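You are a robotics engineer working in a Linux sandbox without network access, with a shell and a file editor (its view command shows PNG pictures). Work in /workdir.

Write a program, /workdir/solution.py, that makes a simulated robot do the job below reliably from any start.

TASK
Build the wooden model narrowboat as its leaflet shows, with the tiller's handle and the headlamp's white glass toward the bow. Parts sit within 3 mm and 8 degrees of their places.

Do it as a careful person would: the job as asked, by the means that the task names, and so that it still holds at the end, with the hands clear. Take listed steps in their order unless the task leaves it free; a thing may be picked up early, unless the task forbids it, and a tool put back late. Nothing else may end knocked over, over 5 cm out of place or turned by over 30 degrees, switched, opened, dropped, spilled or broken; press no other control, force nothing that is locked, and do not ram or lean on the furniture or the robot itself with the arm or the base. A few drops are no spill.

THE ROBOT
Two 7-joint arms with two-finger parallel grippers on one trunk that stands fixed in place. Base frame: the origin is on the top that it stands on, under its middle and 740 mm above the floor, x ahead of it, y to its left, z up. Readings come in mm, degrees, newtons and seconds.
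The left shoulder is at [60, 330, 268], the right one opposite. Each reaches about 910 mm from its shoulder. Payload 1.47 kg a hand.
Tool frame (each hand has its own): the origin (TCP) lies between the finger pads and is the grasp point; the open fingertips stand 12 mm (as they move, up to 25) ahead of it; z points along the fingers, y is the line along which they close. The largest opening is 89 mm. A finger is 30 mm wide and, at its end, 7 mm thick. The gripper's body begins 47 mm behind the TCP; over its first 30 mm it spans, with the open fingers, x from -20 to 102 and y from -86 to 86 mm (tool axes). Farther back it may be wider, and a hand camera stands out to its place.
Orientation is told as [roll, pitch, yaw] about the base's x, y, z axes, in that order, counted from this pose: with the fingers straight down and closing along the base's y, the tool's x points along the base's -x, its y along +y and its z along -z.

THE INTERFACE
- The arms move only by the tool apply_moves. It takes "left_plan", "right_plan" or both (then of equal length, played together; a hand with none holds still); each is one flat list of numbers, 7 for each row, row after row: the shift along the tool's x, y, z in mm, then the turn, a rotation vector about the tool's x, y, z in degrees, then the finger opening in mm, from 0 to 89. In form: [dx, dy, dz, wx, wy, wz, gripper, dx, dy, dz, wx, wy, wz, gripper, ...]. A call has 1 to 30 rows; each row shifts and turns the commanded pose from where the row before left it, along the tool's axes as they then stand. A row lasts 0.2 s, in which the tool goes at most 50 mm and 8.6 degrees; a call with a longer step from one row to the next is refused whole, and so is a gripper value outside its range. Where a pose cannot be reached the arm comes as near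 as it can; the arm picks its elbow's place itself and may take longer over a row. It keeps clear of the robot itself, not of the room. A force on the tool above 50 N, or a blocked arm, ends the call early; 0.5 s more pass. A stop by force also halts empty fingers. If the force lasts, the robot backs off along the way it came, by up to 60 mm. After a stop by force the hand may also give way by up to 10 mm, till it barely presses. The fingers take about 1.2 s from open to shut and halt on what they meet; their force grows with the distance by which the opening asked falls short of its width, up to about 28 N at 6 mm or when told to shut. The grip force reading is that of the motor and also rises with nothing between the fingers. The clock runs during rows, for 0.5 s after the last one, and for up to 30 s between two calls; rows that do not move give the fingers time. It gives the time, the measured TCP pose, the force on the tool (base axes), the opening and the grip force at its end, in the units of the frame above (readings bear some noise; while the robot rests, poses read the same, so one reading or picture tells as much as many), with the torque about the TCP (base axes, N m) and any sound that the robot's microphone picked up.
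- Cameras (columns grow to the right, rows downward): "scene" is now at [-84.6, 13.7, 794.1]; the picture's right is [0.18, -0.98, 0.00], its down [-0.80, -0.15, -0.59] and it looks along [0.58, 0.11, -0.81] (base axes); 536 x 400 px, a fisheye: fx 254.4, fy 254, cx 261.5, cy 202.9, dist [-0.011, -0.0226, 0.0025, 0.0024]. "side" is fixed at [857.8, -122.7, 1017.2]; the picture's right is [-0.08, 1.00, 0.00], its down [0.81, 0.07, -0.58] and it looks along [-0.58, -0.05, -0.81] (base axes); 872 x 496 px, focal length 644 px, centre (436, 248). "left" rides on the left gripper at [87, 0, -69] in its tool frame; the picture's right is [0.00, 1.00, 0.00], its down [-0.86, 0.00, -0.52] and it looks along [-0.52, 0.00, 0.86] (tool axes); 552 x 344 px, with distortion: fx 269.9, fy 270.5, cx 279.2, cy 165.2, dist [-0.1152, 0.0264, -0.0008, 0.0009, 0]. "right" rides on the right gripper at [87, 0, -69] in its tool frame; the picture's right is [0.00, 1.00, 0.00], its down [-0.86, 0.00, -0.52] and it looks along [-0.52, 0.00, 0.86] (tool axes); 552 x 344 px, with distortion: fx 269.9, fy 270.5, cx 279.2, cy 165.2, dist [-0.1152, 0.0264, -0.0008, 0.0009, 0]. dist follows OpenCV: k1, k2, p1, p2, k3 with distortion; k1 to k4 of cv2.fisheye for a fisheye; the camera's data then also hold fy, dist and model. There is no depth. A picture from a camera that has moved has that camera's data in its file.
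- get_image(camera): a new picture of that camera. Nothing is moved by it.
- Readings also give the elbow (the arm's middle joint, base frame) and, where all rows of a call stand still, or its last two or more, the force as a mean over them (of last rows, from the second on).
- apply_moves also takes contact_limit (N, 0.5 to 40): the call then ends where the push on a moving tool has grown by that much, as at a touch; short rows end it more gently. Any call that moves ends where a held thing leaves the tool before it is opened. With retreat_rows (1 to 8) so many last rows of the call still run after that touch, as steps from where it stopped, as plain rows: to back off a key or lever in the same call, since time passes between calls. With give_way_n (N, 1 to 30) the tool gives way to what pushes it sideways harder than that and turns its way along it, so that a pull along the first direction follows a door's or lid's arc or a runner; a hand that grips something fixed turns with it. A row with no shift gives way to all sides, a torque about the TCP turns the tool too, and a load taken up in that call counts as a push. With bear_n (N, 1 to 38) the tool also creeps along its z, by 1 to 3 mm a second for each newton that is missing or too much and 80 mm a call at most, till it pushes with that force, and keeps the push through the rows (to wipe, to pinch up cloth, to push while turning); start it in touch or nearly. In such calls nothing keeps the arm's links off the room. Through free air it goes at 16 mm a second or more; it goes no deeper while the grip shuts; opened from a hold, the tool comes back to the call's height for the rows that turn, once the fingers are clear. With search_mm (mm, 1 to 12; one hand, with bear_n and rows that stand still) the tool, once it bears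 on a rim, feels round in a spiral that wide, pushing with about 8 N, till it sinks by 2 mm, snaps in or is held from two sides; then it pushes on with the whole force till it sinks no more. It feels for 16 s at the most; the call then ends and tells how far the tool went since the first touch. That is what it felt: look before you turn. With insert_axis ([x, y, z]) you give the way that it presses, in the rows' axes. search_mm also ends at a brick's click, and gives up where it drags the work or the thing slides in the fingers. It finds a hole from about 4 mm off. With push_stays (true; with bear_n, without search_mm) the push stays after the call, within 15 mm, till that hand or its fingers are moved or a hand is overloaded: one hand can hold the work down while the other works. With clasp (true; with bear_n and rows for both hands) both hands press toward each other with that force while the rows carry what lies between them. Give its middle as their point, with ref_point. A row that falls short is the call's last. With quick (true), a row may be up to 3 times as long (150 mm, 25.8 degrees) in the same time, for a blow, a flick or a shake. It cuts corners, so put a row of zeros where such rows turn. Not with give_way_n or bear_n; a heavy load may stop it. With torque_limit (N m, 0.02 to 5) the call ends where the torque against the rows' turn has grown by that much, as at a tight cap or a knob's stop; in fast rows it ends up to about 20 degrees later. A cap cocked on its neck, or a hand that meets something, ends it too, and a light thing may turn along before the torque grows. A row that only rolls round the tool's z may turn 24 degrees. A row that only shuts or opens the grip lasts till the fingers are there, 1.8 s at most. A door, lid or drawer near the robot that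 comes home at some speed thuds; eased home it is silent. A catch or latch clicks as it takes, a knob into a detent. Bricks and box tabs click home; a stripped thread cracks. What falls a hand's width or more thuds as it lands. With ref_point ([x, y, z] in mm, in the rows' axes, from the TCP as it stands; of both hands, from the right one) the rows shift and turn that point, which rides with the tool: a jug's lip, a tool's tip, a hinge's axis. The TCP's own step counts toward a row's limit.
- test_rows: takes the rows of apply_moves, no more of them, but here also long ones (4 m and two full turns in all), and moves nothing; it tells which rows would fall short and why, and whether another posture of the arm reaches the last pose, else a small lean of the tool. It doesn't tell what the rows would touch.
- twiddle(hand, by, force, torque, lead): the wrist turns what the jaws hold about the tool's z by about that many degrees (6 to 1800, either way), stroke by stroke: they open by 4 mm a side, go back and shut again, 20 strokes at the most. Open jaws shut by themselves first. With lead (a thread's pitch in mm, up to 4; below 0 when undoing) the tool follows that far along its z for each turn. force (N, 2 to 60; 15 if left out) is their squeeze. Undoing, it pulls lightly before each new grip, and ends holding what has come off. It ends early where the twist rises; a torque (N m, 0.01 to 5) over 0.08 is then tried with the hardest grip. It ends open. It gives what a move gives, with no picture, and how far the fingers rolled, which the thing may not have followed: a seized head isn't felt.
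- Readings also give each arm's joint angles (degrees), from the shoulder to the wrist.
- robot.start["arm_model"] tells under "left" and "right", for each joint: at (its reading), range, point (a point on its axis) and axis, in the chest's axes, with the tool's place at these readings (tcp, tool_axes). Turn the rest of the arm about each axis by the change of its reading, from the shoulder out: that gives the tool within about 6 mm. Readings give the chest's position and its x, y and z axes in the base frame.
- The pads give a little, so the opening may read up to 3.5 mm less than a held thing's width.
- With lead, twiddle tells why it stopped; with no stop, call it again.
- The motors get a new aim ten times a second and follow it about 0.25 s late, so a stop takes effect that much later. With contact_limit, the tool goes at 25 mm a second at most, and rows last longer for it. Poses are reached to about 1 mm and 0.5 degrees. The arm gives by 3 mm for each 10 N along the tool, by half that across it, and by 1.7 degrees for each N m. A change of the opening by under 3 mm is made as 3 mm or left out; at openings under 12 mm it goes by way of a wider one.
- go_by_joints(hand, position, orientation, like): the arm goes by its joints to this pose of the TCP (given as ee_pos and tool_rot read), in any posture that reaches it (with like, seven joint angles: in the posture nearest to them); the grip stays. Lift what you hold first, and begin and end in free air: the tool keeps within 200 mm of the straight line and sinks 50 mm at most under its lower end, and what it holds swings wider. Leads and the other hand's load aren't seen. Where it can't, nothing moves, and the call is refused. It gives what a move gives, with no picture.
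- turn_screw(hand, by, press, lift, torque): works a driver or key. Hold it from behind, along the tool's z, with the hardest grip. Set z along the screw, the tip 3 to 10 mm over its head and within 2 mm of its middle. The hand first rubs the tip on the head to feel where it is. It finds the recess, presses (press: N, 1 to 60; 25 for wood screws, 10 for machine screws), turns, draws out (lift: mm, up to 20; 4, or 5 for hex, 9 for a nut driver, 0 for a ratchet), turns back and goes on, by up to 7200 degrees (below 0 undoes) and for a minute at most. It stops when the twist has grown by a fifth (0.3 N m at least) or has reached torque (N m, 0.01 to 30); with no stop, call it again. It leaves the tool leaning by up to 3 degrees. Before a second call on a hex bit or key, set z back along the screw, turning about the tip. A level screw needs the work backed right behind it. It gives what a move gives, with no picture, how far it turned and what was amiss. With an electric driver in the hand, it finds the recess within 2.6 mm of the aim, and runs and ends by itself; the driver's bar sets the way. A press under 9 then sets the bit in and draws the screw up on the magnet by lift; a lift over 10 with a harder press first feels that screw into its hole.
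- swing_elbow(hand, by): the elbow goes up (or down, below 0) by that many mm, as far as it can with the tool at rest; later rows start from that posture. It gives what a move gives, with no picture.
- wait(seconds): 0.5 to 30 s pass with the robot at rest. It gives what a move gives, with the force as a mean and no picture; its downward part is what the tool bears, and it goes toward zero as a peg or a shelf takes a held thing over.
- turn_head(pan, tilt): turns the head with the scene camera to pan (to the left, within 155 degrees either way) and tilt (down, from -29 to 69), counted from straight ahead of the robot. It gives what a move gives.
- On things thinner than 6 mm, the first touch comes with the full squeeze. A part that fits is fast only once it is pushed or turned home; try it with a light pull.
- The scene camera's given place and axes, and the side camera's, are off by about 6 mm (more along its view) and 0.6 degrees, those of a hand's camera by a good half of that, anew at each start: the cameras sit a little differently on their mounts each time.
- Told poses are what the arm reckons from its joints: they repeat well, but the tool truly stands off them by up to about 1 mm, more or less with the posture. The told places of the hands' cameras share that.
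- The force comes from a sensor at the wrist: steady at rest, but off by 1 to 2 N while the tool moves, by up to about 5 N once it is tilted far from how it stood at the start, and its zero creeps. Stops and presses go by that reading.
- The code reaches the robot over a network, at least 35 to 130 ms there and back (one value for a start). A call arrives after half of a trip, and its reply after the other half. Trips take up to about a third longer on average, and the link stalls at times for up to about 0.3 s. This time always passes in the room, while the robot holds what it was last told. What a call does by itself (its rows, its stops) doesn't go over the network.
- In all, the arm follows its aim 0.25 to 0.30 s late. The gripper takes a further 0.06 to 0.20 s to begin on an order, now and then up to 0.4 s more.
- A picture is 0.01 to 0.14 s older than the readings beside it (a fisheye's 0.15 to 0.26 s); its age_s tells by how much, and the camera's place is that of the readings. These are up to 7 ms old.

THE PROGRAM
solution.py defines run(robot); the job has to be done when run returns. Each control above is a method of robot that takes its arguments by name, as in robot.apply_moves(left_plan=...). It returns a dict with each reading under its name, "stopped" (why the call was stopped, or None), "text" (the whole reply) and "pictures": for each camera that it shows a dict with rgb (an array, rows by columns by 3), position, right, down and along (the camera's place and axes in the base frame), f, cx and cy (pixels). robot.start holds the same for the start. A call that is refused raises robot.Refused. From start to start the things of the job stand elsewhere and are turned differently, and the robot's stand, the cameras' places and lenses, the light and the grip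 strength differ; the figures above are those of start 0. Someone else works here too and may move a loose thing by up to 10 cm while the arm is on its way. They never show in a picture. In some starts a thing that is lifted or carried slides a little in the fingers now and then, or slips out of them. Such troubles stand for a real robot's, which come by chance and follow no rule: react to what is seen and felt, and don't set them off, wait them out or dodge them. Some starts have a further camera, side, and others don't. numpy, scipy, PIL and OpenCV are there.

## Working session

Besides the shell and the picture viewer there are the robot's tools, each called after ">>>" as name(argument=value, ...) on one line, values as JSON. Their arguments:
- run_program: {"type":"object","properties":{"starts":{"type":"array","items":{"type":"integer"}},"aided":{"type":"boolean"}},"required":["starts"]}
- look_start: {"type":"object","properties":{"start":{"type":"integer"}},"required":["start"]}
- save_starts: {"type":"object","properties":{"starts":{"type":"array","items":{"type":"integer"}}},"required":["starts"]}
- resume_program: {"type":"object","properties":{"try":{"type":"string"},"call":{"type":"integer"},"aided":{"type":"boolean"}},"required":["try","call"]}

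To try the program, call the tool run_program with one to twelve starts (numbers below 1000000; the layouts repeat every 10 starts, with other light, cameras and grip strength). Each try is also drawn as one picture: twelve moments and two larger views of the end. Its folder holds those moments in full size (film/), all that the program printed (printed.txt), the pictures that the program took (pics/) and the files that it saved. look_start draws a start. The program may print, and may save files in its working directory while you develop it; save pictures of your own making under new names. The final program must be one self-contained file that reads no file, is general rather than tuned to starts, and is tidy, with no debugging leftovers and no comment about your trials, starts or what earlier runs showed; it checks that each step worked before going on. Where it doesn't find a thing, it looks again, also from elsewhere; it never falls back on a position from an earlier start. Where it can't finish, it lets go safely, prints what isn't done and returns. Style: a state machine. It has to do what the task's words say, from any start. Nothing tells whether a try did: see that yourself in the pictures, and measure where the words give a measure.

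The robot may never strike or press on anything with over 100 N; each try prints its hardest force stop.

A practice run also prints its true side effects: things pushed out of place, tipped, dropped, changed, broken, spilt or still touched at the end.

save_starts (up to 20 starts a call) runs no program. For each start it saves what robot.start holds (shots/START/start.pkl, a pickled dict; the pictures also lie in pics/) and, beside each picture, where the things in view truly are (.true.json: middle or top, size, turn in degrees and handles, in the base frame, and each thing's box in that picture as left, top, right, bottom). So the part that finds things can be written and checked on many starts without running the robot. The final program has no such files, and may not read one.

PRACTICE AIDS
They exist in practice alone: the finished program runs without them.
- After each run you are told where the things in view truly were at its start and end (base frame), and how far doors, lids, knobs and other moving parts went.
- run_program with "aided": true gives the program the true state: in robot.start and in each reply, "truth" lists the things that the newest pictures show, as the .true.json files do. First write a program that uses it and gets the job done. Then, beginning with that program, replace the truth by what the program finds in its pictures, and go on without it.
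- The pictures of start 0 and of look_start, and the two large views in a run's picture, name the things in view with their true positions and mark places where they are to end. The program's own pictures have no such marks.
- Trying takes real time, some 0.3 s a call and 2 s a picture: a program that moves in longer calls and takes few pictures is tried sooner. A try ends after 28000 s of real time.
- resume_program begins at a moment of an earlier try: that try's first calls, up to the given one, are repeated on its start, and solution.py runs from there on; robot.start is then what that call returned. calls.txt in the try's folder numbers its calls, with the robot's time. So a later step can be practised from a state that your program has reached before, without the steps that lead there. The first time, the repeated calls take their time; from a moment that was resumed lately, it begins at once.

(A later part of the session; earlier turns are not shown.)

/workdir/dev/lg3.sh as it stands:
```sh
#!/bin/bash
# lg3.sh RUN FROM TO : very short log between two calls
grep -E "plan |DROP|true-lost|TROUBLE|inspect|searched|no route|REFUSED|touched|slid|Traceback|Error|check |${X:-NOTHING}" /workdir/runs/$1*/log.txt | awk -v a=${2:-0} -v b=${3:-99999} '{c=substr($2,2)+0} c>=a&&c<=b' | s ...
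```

>>> run_program(starts=[250,251,252,253,254,255,256,257,258,259])

```text
start 250: the program ran to its end; ended at 1308 s after 754 calls; force stops 0; side effects: none; picture: runs/039_start250/film.png
truly, at the start (base frame, mm): model hull middle [210.0, -70.0, 26.0], turned -77.0 degrees; red cabin middle [381.0, 282.0, 21.0], turned 128.0 degrees; blue cabin middle [366.0, 375.0, 17.0], turned -8.0 degrees; green cabin middle [193.0, 228.0, 21.0], turned 97.0 degrees; cabin roof middle [368.0, -77.0, 21.0], turned -82.0 degrees; model chimney middle [424.0, -538.0, 7.0], turned 30.0 degrees; model water can middle [137.0, -500.0, 10.0], turned 63.0 degrees; mushroom vent middle [375.0, -241.0, 12.0], turned -156.0 degrees; mushroom vent middle [515.0, -353.0, 12.0], turned 147.0 degrees; model life ring middle [177.0, -457.0, 5.0], turned 163.0 degrees; model tiller middle [381.0, -346.0, 6.0], turned 152.0 degrees; bow board middle [257.0, -500.0, 32.0], turned -91.0 degrees; model headlamp middle [171.0, -315.0, 18.0], turned -96.0 degrees; model boat leaflet middle [535.0, -63.0, 133.0], turned -91.0 degrees; roof rest middle [368.0, -77.0, 6.0], turned -82.0 degrees; peg board middle [294.0, -423.0, 8.0], turned -91.0 degrees
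truly, at the end (base frame, mm): model hull middle [203.0, -67.0, 26.0], turned -77.0 degrees; red cabin middle [179.0, 36.0, 63.0], turned 103.0 degrees; blue cabin middle [193.0, -23.0, 59.0], turned -77.0 degrees; green cabin middle [213.0, -107.0, 63.0], turned 103.0 degrees; cabin roof middle [199.0, -47.0, 85.0], turned -77.0 degrees; model chimney middle [174.0, 58.0, 98.0], turned -18.0 degrees; model water can middle [186.0, 7.0, 93.0], turned -7.0 degrees; mushroom vent middle [195.0, -32.0, 88.0], turned -109.0 degrees; mushroom vent middle [222.0, -146.0, 88.0], turned -126.0 degrees; model life ring middle [206.0, -73.0, 89.0], turned -122.0 degrees; model tiller middle [166.0, 90.0, 63.0], turned -77.0 degrees; bow board middle [232.0, -189.0, 58.0], turned 103.0 degrees; model headlamp middle [241.0, -224.0, 51.0], turned -77.0 degrees
Setback in GRASP: the right hand was stopped as it rose: stopped in row 5 (right hand): the held thing left the tool; the commanded pose is now the measured one
The narrowboat is built.

start 251: the program ran to its end; ended at 1224 s after 735 calls; force stops 0; side effects: none; picture: runs/039_start251/film.png
truly, at the start (base frame, mm): model hull middle [205.0, 80.0, 26.0], turned -90.0 degrees; red cabin middle [408.0, 454.0, 21.0], turned -66.0 degrees; blue cabin middle [282.0, 543.0, 17.0], turned -70.0 degrees; green cabin middle [229.0, 377.0, 21.0], turned -15.0 degrees; cabin roof middle [322.0, 109.0, 21.0], turned 87.0 degrees; model chimney middle [97.0, -151.0, 7.0], turned 116.0 degrees; model water can middle [322.0, -56.0, 10.0], turned -78.0 degrees; mushroom vent middle [372.0, -215.0, 12.0], turned -169.0 degrees; mushroom vent middle [58.0, -229.0, 12.0], turned -53.0 degrees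; model life ring middle [330.0, -410.0, 5.0], turned 158.0 degrees; model tiller middle [367.0, -281.0, 6.0], turned 168.0 degrees; bow board middle [207.0, -379.0, 32.0], turned -92.0 degrees; model headlamp middle [110.0, -41.0, 18.0], turned 164.0 degrees; model boat leaflet middle [489.0, 127.0, 133.0], turned -92.0 degrees; black relay middle [570.0, -220.0, 26.0], turned 0.0 degrees; large orange fuse middle [624.0, -165.0, 23.0], turned -90.0 degrees
truly, at the end (base frame, mm): model hull middle [205.0, 80.0, 26.0], turned -90.0 degrees; red cabin middle [205.0, 185.0, 63.0], turned -90.0 degrees; blue cabin middle [205.0, 124.0, 59.0], turned -90.0 degrees; green cabin middle [205.0, 39.0, 63.0], turned -90.0 degrees; cabin roof middle [205.0, 99.0, 85.0], turned -90.0 degrees; model chimney middle [205.0, 207.0, 98.0], turned 69.0 degrees; model water can middle [204.0, 155.0, 93.0], turned -54.0 degrees; mushroom vent middle [205.0, 115.0, 88.0], turned -163.0 degrees; mushroom vent middle [204.0, -2.0, 88.0], turned -89.0 degrees; model life ring middle [204.0, 71.0, 89.0], turned -119.0 degrees; model tiller middle [205.0, 241.0, 63.0], turned -90.0 degrees; bow board middle [205.0, -45.0, 58.0], turned 90.0 degrees; model headlamp middle [205.0, -82.0, 51.0], turned -90.0 degrees
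The narrowboat is built.

start 252: the program ran to its end; ended at 1478 s after 837 calls; force stops 0; side effects: none; picture: runs/039_start252/film.png
truly, at the start (base frame, mm): model hull middle [264.0, -89.0, 26.0], turned -91.0 degrees; red cabin middle [445.0, 209.0, 21.0], turned -177.0 degrees; blue cabin middle [117.0, -11.0, 17.0], turned -24.0 degrees; green cabin middle [212.0, 222.0, 21.0], turned -92.0 degrees; cabin roof middle [376.0, -31.0, 21.0], turned -86.0 degrees; model chimney middle [104.0, -197.0, 7.0], turned -145.0 degrees; model water can middle [345.0, -296.0, 10.0], turned -167.0 degrees; mushroom vent middle [159.0, -467.0, 12.0], turned -51.0 degrees; mushroom vent middle [174.0, -398.0, 12.0], turned 112.0 degrees; model life ring middle [420.0, -318.0, 5.0], turned -89.0 degrees; model tiller middle [265.0, -587.0, 6.0], turned 173.0 degrees; bow board middle [255.0, -503.0, 32.0], turned -90.0 degrees; model headlamp middle [123.0, -568.0, 18.0], turned 8.0 degrees; model boat leaflet middle [543.0, -50.0, 133.0], turned -91.0 degrees; roof rest middle [376.0, -31.0, 6.0], turned -86.0 degrees; black relay middle [620.0, -370.0, 26.0], turned 0.0 degrees
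truly, at the end (base frame, mm): model hull middle [264.0, -89.0, 26.0], turned -91.0 degrees; red cabin middle [266.0, 16.0, 63.0], turned 89.0 degrees; blue cabin middle [265.0, -45.0, 59.0], turned -91.0 degrees; green cabin middle [264.0, -131.0, 63.0], turned -91.0 degrees; cabin roof middle [265.0, -70.0, 85.0], turned -91.0 degrees; model chimney middle [266.0, 38.0, 98.0], turned 69.0 degrees; model water can middle [266.0, -14.0, 93.0], turned -34.0 degrees; mushroom vent middle [264.0, -171.0, 88.0], turned 122.0 degrees; mushroom vent middle [265.0, -54.0, 88.0], turned -177.0 degrees; model life ring middle [265.0, -97.0, 89.0], turned -153.0 degrees; model tiller middle [266.0, 73.0, 63.0], turned -90.0 degrees; bow board middle [263.0, -214.0, 58.0], turned 89.0 degrees; model headlamp middle [262.0, -251.0, 51.0], turned -91.0 degrees
Setback in GRASP: the vent is not seen between the fingers
The narrowboat is built.

start 253: the program ran to its end; ended at 1277 s after 730 calls; force stops 0; side effects: none; picture: runs/039_start253/film.png
truly, at the start (base frame, mm): model hull middle [245.0, 16.0, 26.0], turned -90.0 degrees; red cabin middle [104.0, 174.0, 21.0], turned -101.0 degrees; blue cabin middle [394.0, 355.0, 17.0], turned 5.0 degrees; green cabin middle [518.0, 343.0, 21.0], turned -83.0 degrees; cabin roof middle [357.0, 16.0, 21.0], turned -85.0 degrees; model chimney middle [126.0, 91.0, 7.0], turned -35.0 degrees; model water can middle [459.0, -222.0, 10.0], turned -149.0 degrees; mushroom vent middle [421.0, -265.0, 12.0], turned -6.0 degrees; mushroom vent middle [388.0, -147.0, 12.0], turned 55.0 degrees; model life ring middle [182.0, -284.0, 5.0], turned -169.0 degrees; model tiller middle [348.0, -187.0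, 6.0], turned -154.0 degrees; bow board middle [255.0, -403.0, 32.0], turned -90.0 degrees; model headlamp middle [83.0, -133.0, 18.0], turned 80.0 degrees; model boat leaflet middle [526.0, 38.0, 133.0], turned -92.0 degrees; black relay middle [620.0, -270.0, 26.0], turned 0.0 degrees; peg board middle [290.0, -325.0, 8.0], turned -90.0 degrees
truly, at the end (base frame, mm): model hull middle [243.0, 17.0, 26.0], turned -90.0 degrees; red cabin middle [244.0, 122.0, 63.0], turned 90.0 degrees; blue cabin middle [244.0, 61.0, 59.0], turned -90.0 degrees; green cabin middle [244.0, -25.0, 63.0], turned 90.0 degrees; cabin roof middle [244.0, 37.0, 85.0], turned -90.0 degrees; model chimney middle [244.0, 144.0, 98.0], turned 55.0 degrees; model water can middle [244.0, 92.0, 93.0], turned -36.0 degrees; mushroom vent middle [244.0, -65.0, 88.0], turned 52.0 degrees; mushroom vent middle [244.0, 52.0, 88.0], turned 90.0 degrees; model life ring middle [244.0, 9.0, 89.0], turned -153.0 degrees; model tiller middle [244.0, 178.0, 63.0], turned -90.0 degrees; bow board middle [243.0, -108.0, 58.0], turned -91.0 degrees; model headlamp middle [244.0, -146.0, 51.0], turned -90.0 degrees
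The narrowboat is built.

start 254: the program ran to its end; ended at 1266 s after 757 calls; force stops 0; side effects: none; picture: runs/039_start254/film.png
truly, at the start (base frame, mm): model hull middle [256.0, 29.0, 26.0], turned -90.0 degrees; red cabin middle [481.0, 340.0, 21.0], turned 77.0 degrees; blue cabin middle [283.0, 466.0, 17.0], turned 102.0 degrees; green cabin middle [253.0, 339.0, 21.0], turned 158.0 degrees; cabin roof middle [389.0, 68.0, 21.0], turned -86.0 degrees; model chimney middle [99.0, -64.0, 7.0], turned 63.0 degrees; model water can middle [408.0, -383.0, 10.0], turned -41.0 degrees; mushroom vent middle [135.0, -9.0, 12.0], turned -157.0 degrees; mushroom vent middle [387.0, -144.0, 12.0], turned 20.0 degrees; model life ring middle [310.0, -328.0, 5.0], turned 50.0 degrees; model tiller middle [460.0, -235.0, 6.0], turned 176.0 degrees; bow board middle [162.0, -416.0, 32.0], turned -104.0 degrees; model headlamp middle [382.0, -215.0, 18.0], turned -153.0 degrees; model boat leaflet middle [547.0, 44.0, 133.0], turned -90.0 degrees; grey relay middle [620.0, -360.0, 26.0], turned 0.0 degrees; large green fuse middle [674.0, -415.0, 23.0], turned -90.0 degrees
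truly, at the end (base frame, mm): model hull middle [256.0, 29.0, 26.0], turned -90.0 degrees; red cabin middle [257.0, 135.0, 63.0], turned 90.0 degrees; blue cabin middle [257.0, 74.0, 59.0], turned 90.0 degrees; green cabin middle [256.0, -12.0, 63.0], turned 90.0 degrees; cabin roof middle [256.0, 50.0, 85.0], turned -90.0 degrees; model chimney middle [256.0, 158.0, 98.0], turned 55.0 degrees; model water can middle [256.0, 105.0, 93.0], turned -34.0 degrees; mushroom vent middle [256.0, 65.0, 88.0], turned 154.0 degrees; mushroom vent middle [255.0, -52.0, 88.0], turned 68.0 degrees; model life ring middle [255.0, 22.0, 89.0], turned 84.0 degrees; model tiller middle [256.0, 191.0, 63.0], turned -90.0 degrees; bow board middle [256.0, -95.0, 58.0], turned -90.0 degrees; model headlamp middle [256.0, -133.0, 51.0], turned -90.0 degrees
The narrowboat is built.

start 255: the program ran to its end; ended at 1402 s after 795 calls; force stops 0; side effects: none; picture: runs/039_start255/film.png
truly, at the start (base frame, mm): model hull middle [245.0, 113.0, 26.0], turned -93.0 degrees; red cabin middle [405.0, 516.0, 21.0], turned 45.0 degrees; blue cabin middle [354.0, 367.0, 17.0], turned -3.0 degrees; green cabin middle [204.0, 464.0, 21.0], turned -147.0 degrees; cabin roof middle [379.0, 137.0, 21.0], turned -87.0 degrees; model chimney middle [438.0, -181.0, 7.0], turned -54.0 degrees; model water can middle [84.0, -128.0, 10.0], turned 81.0 degrees; mushroom vent middle [24.0, 81.0, 12.0], turned -145.0 degrees; mushroom vent middle [497.0, -288.0, 12.0], turned 9.0 degrees; model life ring middle [241.0, -182.0, 21.0], turned -177.0 degrees; model tiller middle [522.0, -153.0, 6.0], turned 47.0 degrees; bow board middle [255.0, -303.0, 32.0],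 turned -90.0 degrees; model headlamp middle [384.0, -52.0, 18.0], turned -93.0 degrees; model boat leaflet middle [528.0, 140.0, 133.0], turned -89.0 degrees; roof rest middle [379.0, 137.0, 6.0], turned -87.0 degrees; peg board middle [290.0, -225.0, 8.0], turned -90.0 degrees
truly, at the end (base frame, mm): model hull middle [245.0, 113.0, 26.0], turned -93.0 degrees; red cabin middle [251.0, 218.0, 63.0], turned 87.0 degrees; blue cabin middle [248.0, 157.0, 59.0], turned -93.0 degrees; green cabin middle [244.0, 72.0, 63.0], turned -93.0 degrees; cabin roof middle [247.0, 133.0, 85.0], turned -92.0 degrees; model chimney middle [251.0, 240.0, 98.0], turned 64.0 degrees; model water can middle [249.0, 188.0, 93.0], turned -116.0 degrees; mushroom vent middle [247.0, 148.0, 88.0], turned -167.0 degrees; mushroom vent middle [243.0, 32.0, 88.0], turned 39.0 degrees; model life ring middle [246.0, 106.0, 89.0], turned -152.0 degrees; model tiller middle [254.0, 274.0, 63.0], turned -93.0 degrees; bow board middle [239.0, -12.0, 58.0], turned -93.0 degrees; model headlamp middle [236.0, -49.0, 51.0], turned -93.0 degrees
Setback in CARRY: the left arm was stopped on its way: stopped in row 8 (left hand): the held thing left the tool; the commanded pose is now the measured one
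The narrowboat is built.

start 256: the program ran to its end; ended at 1220 s after 679 calls; force stops 0; side effects: none; picture: runs/039_start256/film.png
truly, at the start (base frame, mm): model hull middle [255.0, -70.0, 26.0], turned -90.0 degrees; red cabin middle [124.0, 88.0, 21.0], turned -46.0 degrees; blue cabin middle [224.0, 403.0, 17.0], turned -101.0 degrees; green cabin middle [275.0, 256.0, 21.0], turned -36.0 degrees; cabin roof middle [369.0, -33.0, 21.0], turned -92.0 degrees; model chimney middle [411.0, -426.0, 7.0], turned 66.0 degrees; model water can middle [523.0, -311.0, 10.0], turned -152.0 degrees; mushroom vent middle [477.0, -459.0, 12.0], turned -146.0 degrees; mushroom vent middle [45.0, -476.0, 12.0], turned 81.0 degrees; model life ring middle [367.0, -444.0, 15.0], turned 85.0 degrees; model tiller middle [403.0, -288.0, 6.0], turned 81.0 degrees; bow board middle [255.0, -503.0, 32.0], turned -90.0 degrees; model headlamp middle [172.0, -461.0, 18.0], turned -152.0 degrees; model boat leaflet middle [531.0, -22.0, 133.0], turned -90.0 degrees; roof rest middle [369.0, -33.0, 6.0], turned -92.0 degrees; peg board middle [290.0, -425.0, 8.0], turned -90.0 degrees
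truly, at the end (base frame, mm): model hull middle [255.0, -70.0, 26.0], turned -90.0 degrees; red cabin middle [255.0, 35.0, 63.0], turned -90.0 degrees; blue cabin middle [255.0, -26.0, 59.0], turned 90.0 degrees; green cabin middle [255.0, -111.0, 63.0], turned -90.0 degrees; cabin roof middle [255.0, -50.0, 85.0], turned -90.0 degrees; model chimney middle [255.0, 58.0, 98.0], turned -55.0 degrees; model water can middle [255.0, 6.0, 93.0], turned -37.0 degrees; mushroom vent middle [255.0, -34.0, 88.0], turned -78.0 degrees; mushroom vent middle [256.0, -151.0, 88.0], turned -176.0 degrees; model life ring middle [256.0, -77.0, 89.0], turned -148.0 degrees; model tiller middle [255.0, 92.0, 63.0], turned -89.0 degrees; bow board middle [255.0, -195.0, 58.0], turned 90.0 degrees; model headlamp middle [255.0, -232.0, 51.0], turned -91.0 degrees
Setback in CARRY: the right arm was stopped on its way: stopped in row 5 (right hand): the held thing left the tool; the commanded pose is now the measured one
The narrowboat is built.

start 257: the program ran to its end; ended at 1536 s after 863 calls; force stops 0; side effects: none; picture: runs/039_start257/film.png
truly, at the start (base frame, mm): model hull middle [224.0, 27.0, 26.0], turned -93.0 degrees; red cabin middle [462.0, 328.0, 21.0], turned -78.0 degrees; blue cabin middle [465.0, 478.0, 17.0], turned -59.0 degrees; green cabin middle [207.0, 373.0, 21.0], turned 109.0 degrees; cabin roof middle [367.0, 62.0, 21.0], turned -92.0 degrees; model chimney middle [403.0, -146.0, 7.0], turned -126.0 degrees; model water can middle [296.0, -140.0, 10.0], turned 101.0 degrees; mushroom vent middle [494.0, -330.0, 12.0], turned 108.0 degrees; mushroom vent middle [87.0, -160.0, 12.0], turned -63.0 degrees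; model life ring middle [396.0, -466.0, 5.0], turned -127.0 degrees; model tiller middle [390.0, -258.0, 6.0], turned 129.0 degrees; bow board middle [229.0, -441.0, 32.0], turned -86.0 degrees; model headlamp middle [475.0, -215.0, 18.0], turned 39.0 degrees; model boat leaflet middle [534.0, 34.0, 133.0], turned -92.0 degrees; roof rest middle [367.0, 62.0, 6.0], turned -92.0 degrees; black relay middle [620.0, -270.0, 26.0], turned 0.0 degrees
truly, at the end (base frame, mm): model hull middle [224.0, 27.0, 26.0], turned -93.0 degrees; red cabin middle [231.0, 132.0, 63.0], turned -93.0 degrees; blue cabin middle [226.0, 71.0, 59.0], turned -93.0 degrees; green cabin middle [221.0, -14.0, 63.0], turned 87.0 degrees; cabin roof middle [225.0, 47.0, 85.0], turned -94.0 degrees; model chimney middle [233.0, 154.0, 98.0], turned 51.0 degrees; model water can middle [229.0, 102.0, 93.0], turned -117.0 degrees; mushroom vent middle [227.0, 62.0, 88.0], turned 172.0 degrees; mushroom vent middle [219.0, -55.0, 88.0], turned -151.0 degrees; model life ring middle [223.0, 20.0, 89.0], turned -34.0 degrees; model tiller middle [233.0, 188.0, 63.0], turned -93.0 degrees; bow board middle [216.0, -98.0, 58.0], turned 87.0 degrees; model headlamp middle [215.0, -135.0, 51.0], turned -93.0 degrees
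The narrowboat is built.

start 258: the program ran to its end; ended at 1466 s after 850 calls; force stops 0; side effects: none; picture: runs/039_start258/film.png
truly, at the start (base frame, mm): model hull middle [269.0, 189.0, 26.0], turned -89.0 degrees; red cabin middle [63.0, 129.0, 21.0], turned -58.0 degrees; blue cabin middle [343.0, 479.0, 17.0], turned 27.0 degrees; green cabin middle [136.0, 507.0, 21.0], turned 78.0 degrees; cabin roof middle [372.0, 137.0, 21.0], turned -89.0 degrees; model chimney middle [546.0, -305.0, 7.0], turned -52.0 degrees; model water can middle [488.0, -176.0, 10.0], turned 137.0 degrees; mushroom vent middle [406.0, -153.0, 12.0], turned 50.0 degrees; mushroom vent middle [161.0, -283.0, 12.0], turned 82.0 degrees; model life ring middle [184.0, -230.0, 5.0], turned -154.0 degrees; model tiller middle [227.0, -44.0, 6.0], turned -113.0 degrees; bow board middle [257.0, -287.0, 32.0], turned -92.0 degrees; model headlamp middle [88.0, -234.0, 18.0], turned 120.0 degrees; model boat leaflet middle [541.0, 151.0, 133.0], turned -91.0 degrees; peg board middle [294.0, -210.0, 8.0], turned -92.0 degrees; roof rest middle [372.0, 137.0, 6.0], turned -89.0 degrees
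truly, at the end (base frame, mm): model hull middle [269.0, 189.0, 26.0], turned -89.0 degrees; red cabin middle [268.0, 294.0, 63.0], turned -89.0 degrees; blue cabin middle [269.0, 233.0, 59.0], turned -89.0 degrees; green cabin middle [269.0, 148.0, 63.0], turned -89.0 degrees; cabin roof middle [268.0, 209.0, 85.0], turned -90.0 degrees; model chimney middle [268.0, 317.0, 98.0], turned -31.0 degrees; model water can middle [268.0, 265.0, 93.0], turned -38.0 degrees; mushroom vent middle [269.0, 225.0, 88.0], turned 90.0 degrees; mushroom vent middle [268.0, 108.0, 88.0], turned 72.0 degrees; model life ring middle [269.0, 182.0, 89.0], turned -135.0 degrees; model tiller middle [267.0, 350.0, 63.0], turned -90.0 degrees; bow board middle [270.0, 64.0, 58.0], turned -89.0 degrees; model headlamp middle [270.0, 26.0, 51.0], turned -89.0 degrees
Setback in CARRY: the left arm was stopped on its way: stopped in row 5 (left hand): the held thing left the tool; the commanded pose is now the measured one
The narrowboat is built.

start 259: the program ran to its end; ended at 1303 s after 733 calls; force stops 0; side effects: none; picture: runs/039_start259/film.png
truly, at the start (base frame, mm): model hull middle [205.0, -20.0, 26.0], turned -90.0 degrees; red cabin middle [246.0, 258.0, 21.0], turned -45.0 degrees; blue cabin middle [76.0, 204.0, 17.0], turned 38.0 degrees; green cabin middle [382.0, 304.0, 21.0], turned -46.0 degrees; cabin roof middle [330.0, -19.0, 21.0], turned -92.0 degrees; model chimney middle [106.0, -80.0, 7.0], turned 135.0 degrees; model water can middle [351.0, -330.0, 10.0], turned -108.0 degrees; mushroom vent middle [384.0, -478.0, 12.0], turned -173.0 degrees; mushroom vent middle [322.0, -267.0, 12.0], turned -142.0 degrees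; model life ring middle [289.0, -181.0, 5.0], turned 108.0 degrees; model tiller middle [105.0, -217.0, 6.0], turned 85.0 degrees; bow board middle [179.0, -446.0, 32.0], turned -87.0 degrees; model headlamp middle [376.0, -380.0, 18.0], turned 88.0 degrees; model boat leaflet middle [483.0, -7.0, 133.0], turned -88.0 degrees; peg board middle [210.0, -367.0, 8.0], turned -87.0 degrees; black relay middle [570.0, -320.0, 26.0], turned 0.0 degrees
truly, at the end (base frame, mm): model hull middle [205.0, -20.0, 26.0], turned -90.0 degrees; red cabin middle [205.0, 85.0, 63.0], turned -90.0 degrees; blue cabin middle [205.0, 24.0, 59.0], turned 90.0 degrees; green cabin middle [205.0, -61.0, 63.0], turned -90.0 degrees; cabin roof middle [204.0, -1.0, 85.0], turned -90.0 degrees; model chimney middle [204.0, 107.0, 98.0], turned -108.0 degrees; model water can middle [204.0, 54.0, 93.0], turned -39.0 degrees; mushroom vent middle [205.0, -102.0, 88.0], turned -82.0 degrees; mushroom vent middle [205.0, 14.0, 88.0], turned -147.0 degrees; model life ring middle [205.0, -28.0, 89.0], turned 128.0 degrees; model tiller middle [205.0, 141.0, 63.0], turned -90.0 degrees; bow board middle [205.0, -145.0, 58.0], turned 90.0 degrees; model headlamp middle [205.0, -182.0, 51.0], turned -90.0 degrees
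The narrowboat is built.
```

View /workdir/runs/039_start252/film.png

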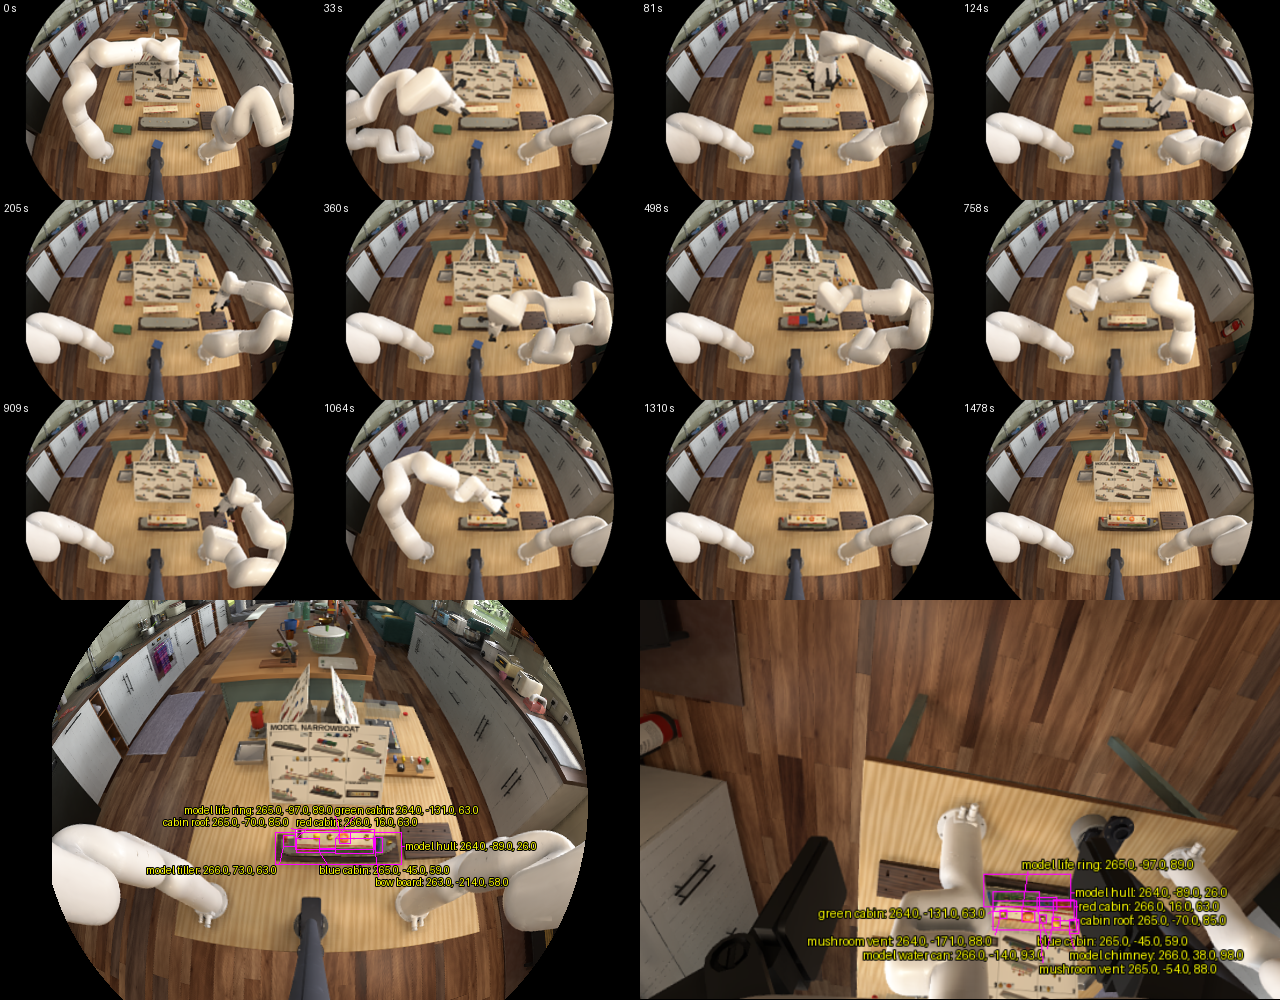

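```bash
cd /workdir; ls runs/039_start252/film | head -20; for s in 250 252 257; do echo "--- $s"; dev/lg3.sh 039_start$s 150 | grep -v -E "check \[-?[0-2]\.[0-9] -?[0-2]\.[0-9] -?[0-2]\.[0-9]\]|plan .* seat"; done
```

```text
00_0s.png
01_33s.png
02_81s.png
03_124s.png
04_205s.png
05_360s.png
06_498s.png
07_758s.png
08_909s.png
09_1064s.png
10_1310s.png
11_1478s.png
--- 250
c152 inspect [393 -345 12] tiller 3 tiller@[380 -345 6.7]t90m0.7
c165 inspect [517 -349 12] vent 3 vent@[514 -352 11]t1m0.9
c175 inspect [416 -534 12] chimney 3 chimney@[423 -537 8.1]t89m0.7
c255 searched [-5.0 -8.1 -2.0] [-3.3 -1.9 10]
c313 searched [0.4 0.1 -0.6] [0.7 0.7 0.0]
c328 TROUBLE right hand was stopped as it rose: stopped in row 5 (right hand): left tool
c408 plan can@[136 -499 10]t88m0.7 right 122 detour 20 15 15
c451 check [-126 173 -75] (223 87)
c583 plan tiller@[380 -345 6.7]t90m0.7 right 151 detour 12 30 30
c610 check [560 155 -34] (593 130)
c678 held 0.7 [-1.3 -0.4 5.1] [-0.0 -2.9 -0.0] slid
--- 252
c155 inspect [280 -564 12] tiller 3 tiller@[266 -587 7.1]t90m0.8
c165 inspect [118 -565 12] headlamp 3 headlamp@[124 -569 18]t0m0.8
c180 inspect [108 -200 12] chimney 3 chimney@[103 -197 6.5]t89m0.6
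c310 plan chimney@[103 -197 6.5]t89m0.6 left 139 detour 13 15 15
c353 check [-224 90 -77] (247 87)
c382 plan can@[345 -296 10]t91m0.7 left 110 detour 20 0.0 0.0
c413 check [-274 82 -73] (291 88)
c497 TROUBLE vent is not seen between fingers
c516 inspect [191 -384 12] vent 3 vent@[191 -381 7.1]t59m0.8
c516 plan vent@[191 -381 7.1]t59m0.8 left 157 detour 19 15 15
c558 check [-422 76 -79] (440 61)
c626 plan tiller@[266 -587 7.1]t90m0.8 right 117 detour 12 0.0 0.0
c660 check [505 240 -33] (540 96)
c672 REFUSED go_by_joints it found no way there; nothing moved left [77 48 -34 46 -132 51 149] [90 27 -45 33 -
--- 257
c157 inspect [480 -220 12] headlamp 3 headlamp@[476 -214 18]t0m0.8
c169 inspect [401 -264 12] tiller 3 tiller@[390 -258 6.2]t90m0.7
c179 inspect [396 -465 12] ring 3 ring@[396 -466 4.9]t1m0.7
c191 inspect [409 -159 12] vent 3 chimney@[403 -146 7.7]t89m0.6
c204 inspect [586 -334 12] vent 3 None
c204 inspect [630 -317 12] vent 0 None
c258 inspect [29 -135 12] vent 3 vent@[29 -137 12]t180m0.9
c441 searched [0.3 0.0 -2.1] [0.6 -1.0 0.8]
c533 plan vent@[29 -137 12]t180m0.9 left 228 detour 20 60 15
c603 inspect [365 379 12] vent 3 vent@[368 381 8.3]t59m0.8
c683 plan tiller@[390 -258 6.2]t90m0.7 right 108 detour 12 0.0 0.0
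c711 check [506 258 -34] (577 98)
```

```bash
cd /workdir && for r in 250:248:275 252:485:499; do IFS=: read s a b <<< $r; awk -v a=$a -v b=$b '{c=substr($2,2)+0} c>=a&&c<=b' runs/039_start$s/log.txt | sed -E 's/^ *[0-9]+ //; s/; the commanded.*//' | cut -c1-170 | awk '/shown/{printf " %s",$3; next} {printf "\n%s",$0}'; echo; done; grep -c REFUSED runs/039_start250/log.txt runs/038_start249/log.txt; cat dev/s5.py
```

```text
c250 held 0.93 [0.02 0.44 -0.12] [-0.06 0.52 0.15]  o015
c250 boat 0.88 491 <210.70 -70.09 0.22 | -0.08 0.28 -77.21> o016
c250 == INSERT blue cabin t=478
c252 after settle [-0.34 -0.19 11.25] 0.16
c253   stopped apply_moves stopped in row 7 (left hand): the force on the tool changed by as much as was asked
c253 descended [0.36 -0.59 6.65] [-0.80 0.40 0.70]
c254   stopped apply_moves stopped in row 7 (left hand): the force on the tool changed by as much as was asked
c254 pushed [0.22 -0.76 5.65] [-0.50 0.30 0.20]
c255   text left joints allow a turn about the tool's z of: [160.0, -180.0] / the left tool went since the first touch: [-8.6, 4.0, -1.1]
c255 searched [-5.07 -8.15 -2.09] [-3.30 -1.90 10.80]
c257 == RELEASE blue cabin t=495
c259 == CHECK blue cabin t=498
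c261 boat 0.53 223 <209.46 -66.02 1.07 | 0.08 -0.07 -76.73> o017
c261 examine blue cabin 1 0.93 (2.40 0.36) o018
c272 boat 0.78 1649 <203.15 -66.79 0.15 | -0.23 0.20 -76.57> o019
c272 examine blue cabin 3 0.86 (2.17 0.53) o020
c272 check [-0.67 0.10 0.11] (0.84 0.83)
c272 == CHOOSE blue cabin t=517
c272 == CHOOSE blue cabin t=517
c272 == PLAN green cabin t=517
c272 plan green cabin@[193.10 229.00 20.90]t0m0.96 right 26.72 seat 56 0.00 0.28
c272 == APPROACH green cabin t=517

c486 boat 0.88 472 <265.43 -88.37 -0.11 | 0.12 0.04 -90.56> o067
c486 examine vent 1 0.92 (0.14 2.22) o068
c486 check [0.19 0.29 0.22] (0.29 2.44)
c486 == CHOOSE vent t=860
c486 == CHOOSE vent t=860
c486 == PLAN vent t=860
c486 plan vent@[159.70 -467.90 10.90]t2m0.91 right 56.51 seat 20 30.00 30.01
c486 == APPROACH vent t=860
c491 == GRASP vent t=875
c493 sight 0.94 [159.42 -468.16 11.30] (0.33 0.26) o069
c497 sight 0.00 [159.40 -468.13 11.25] (0.06 0.17) o070
c497 TROUBLE the vent is not seen between the fingers
c497 == RECOVER vent t=881
c498 == CHOOSE vent t=883
c498 == SEARCH vent t=883
runs/039_start250/log.txt:0
runs/038_start249/log.txt:0
def STOP(job,state): job.__dict__.setdefault('boat_in_doubt',False); return time.time()-_T0>4500 or len(job.bench.seated)>=3
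```

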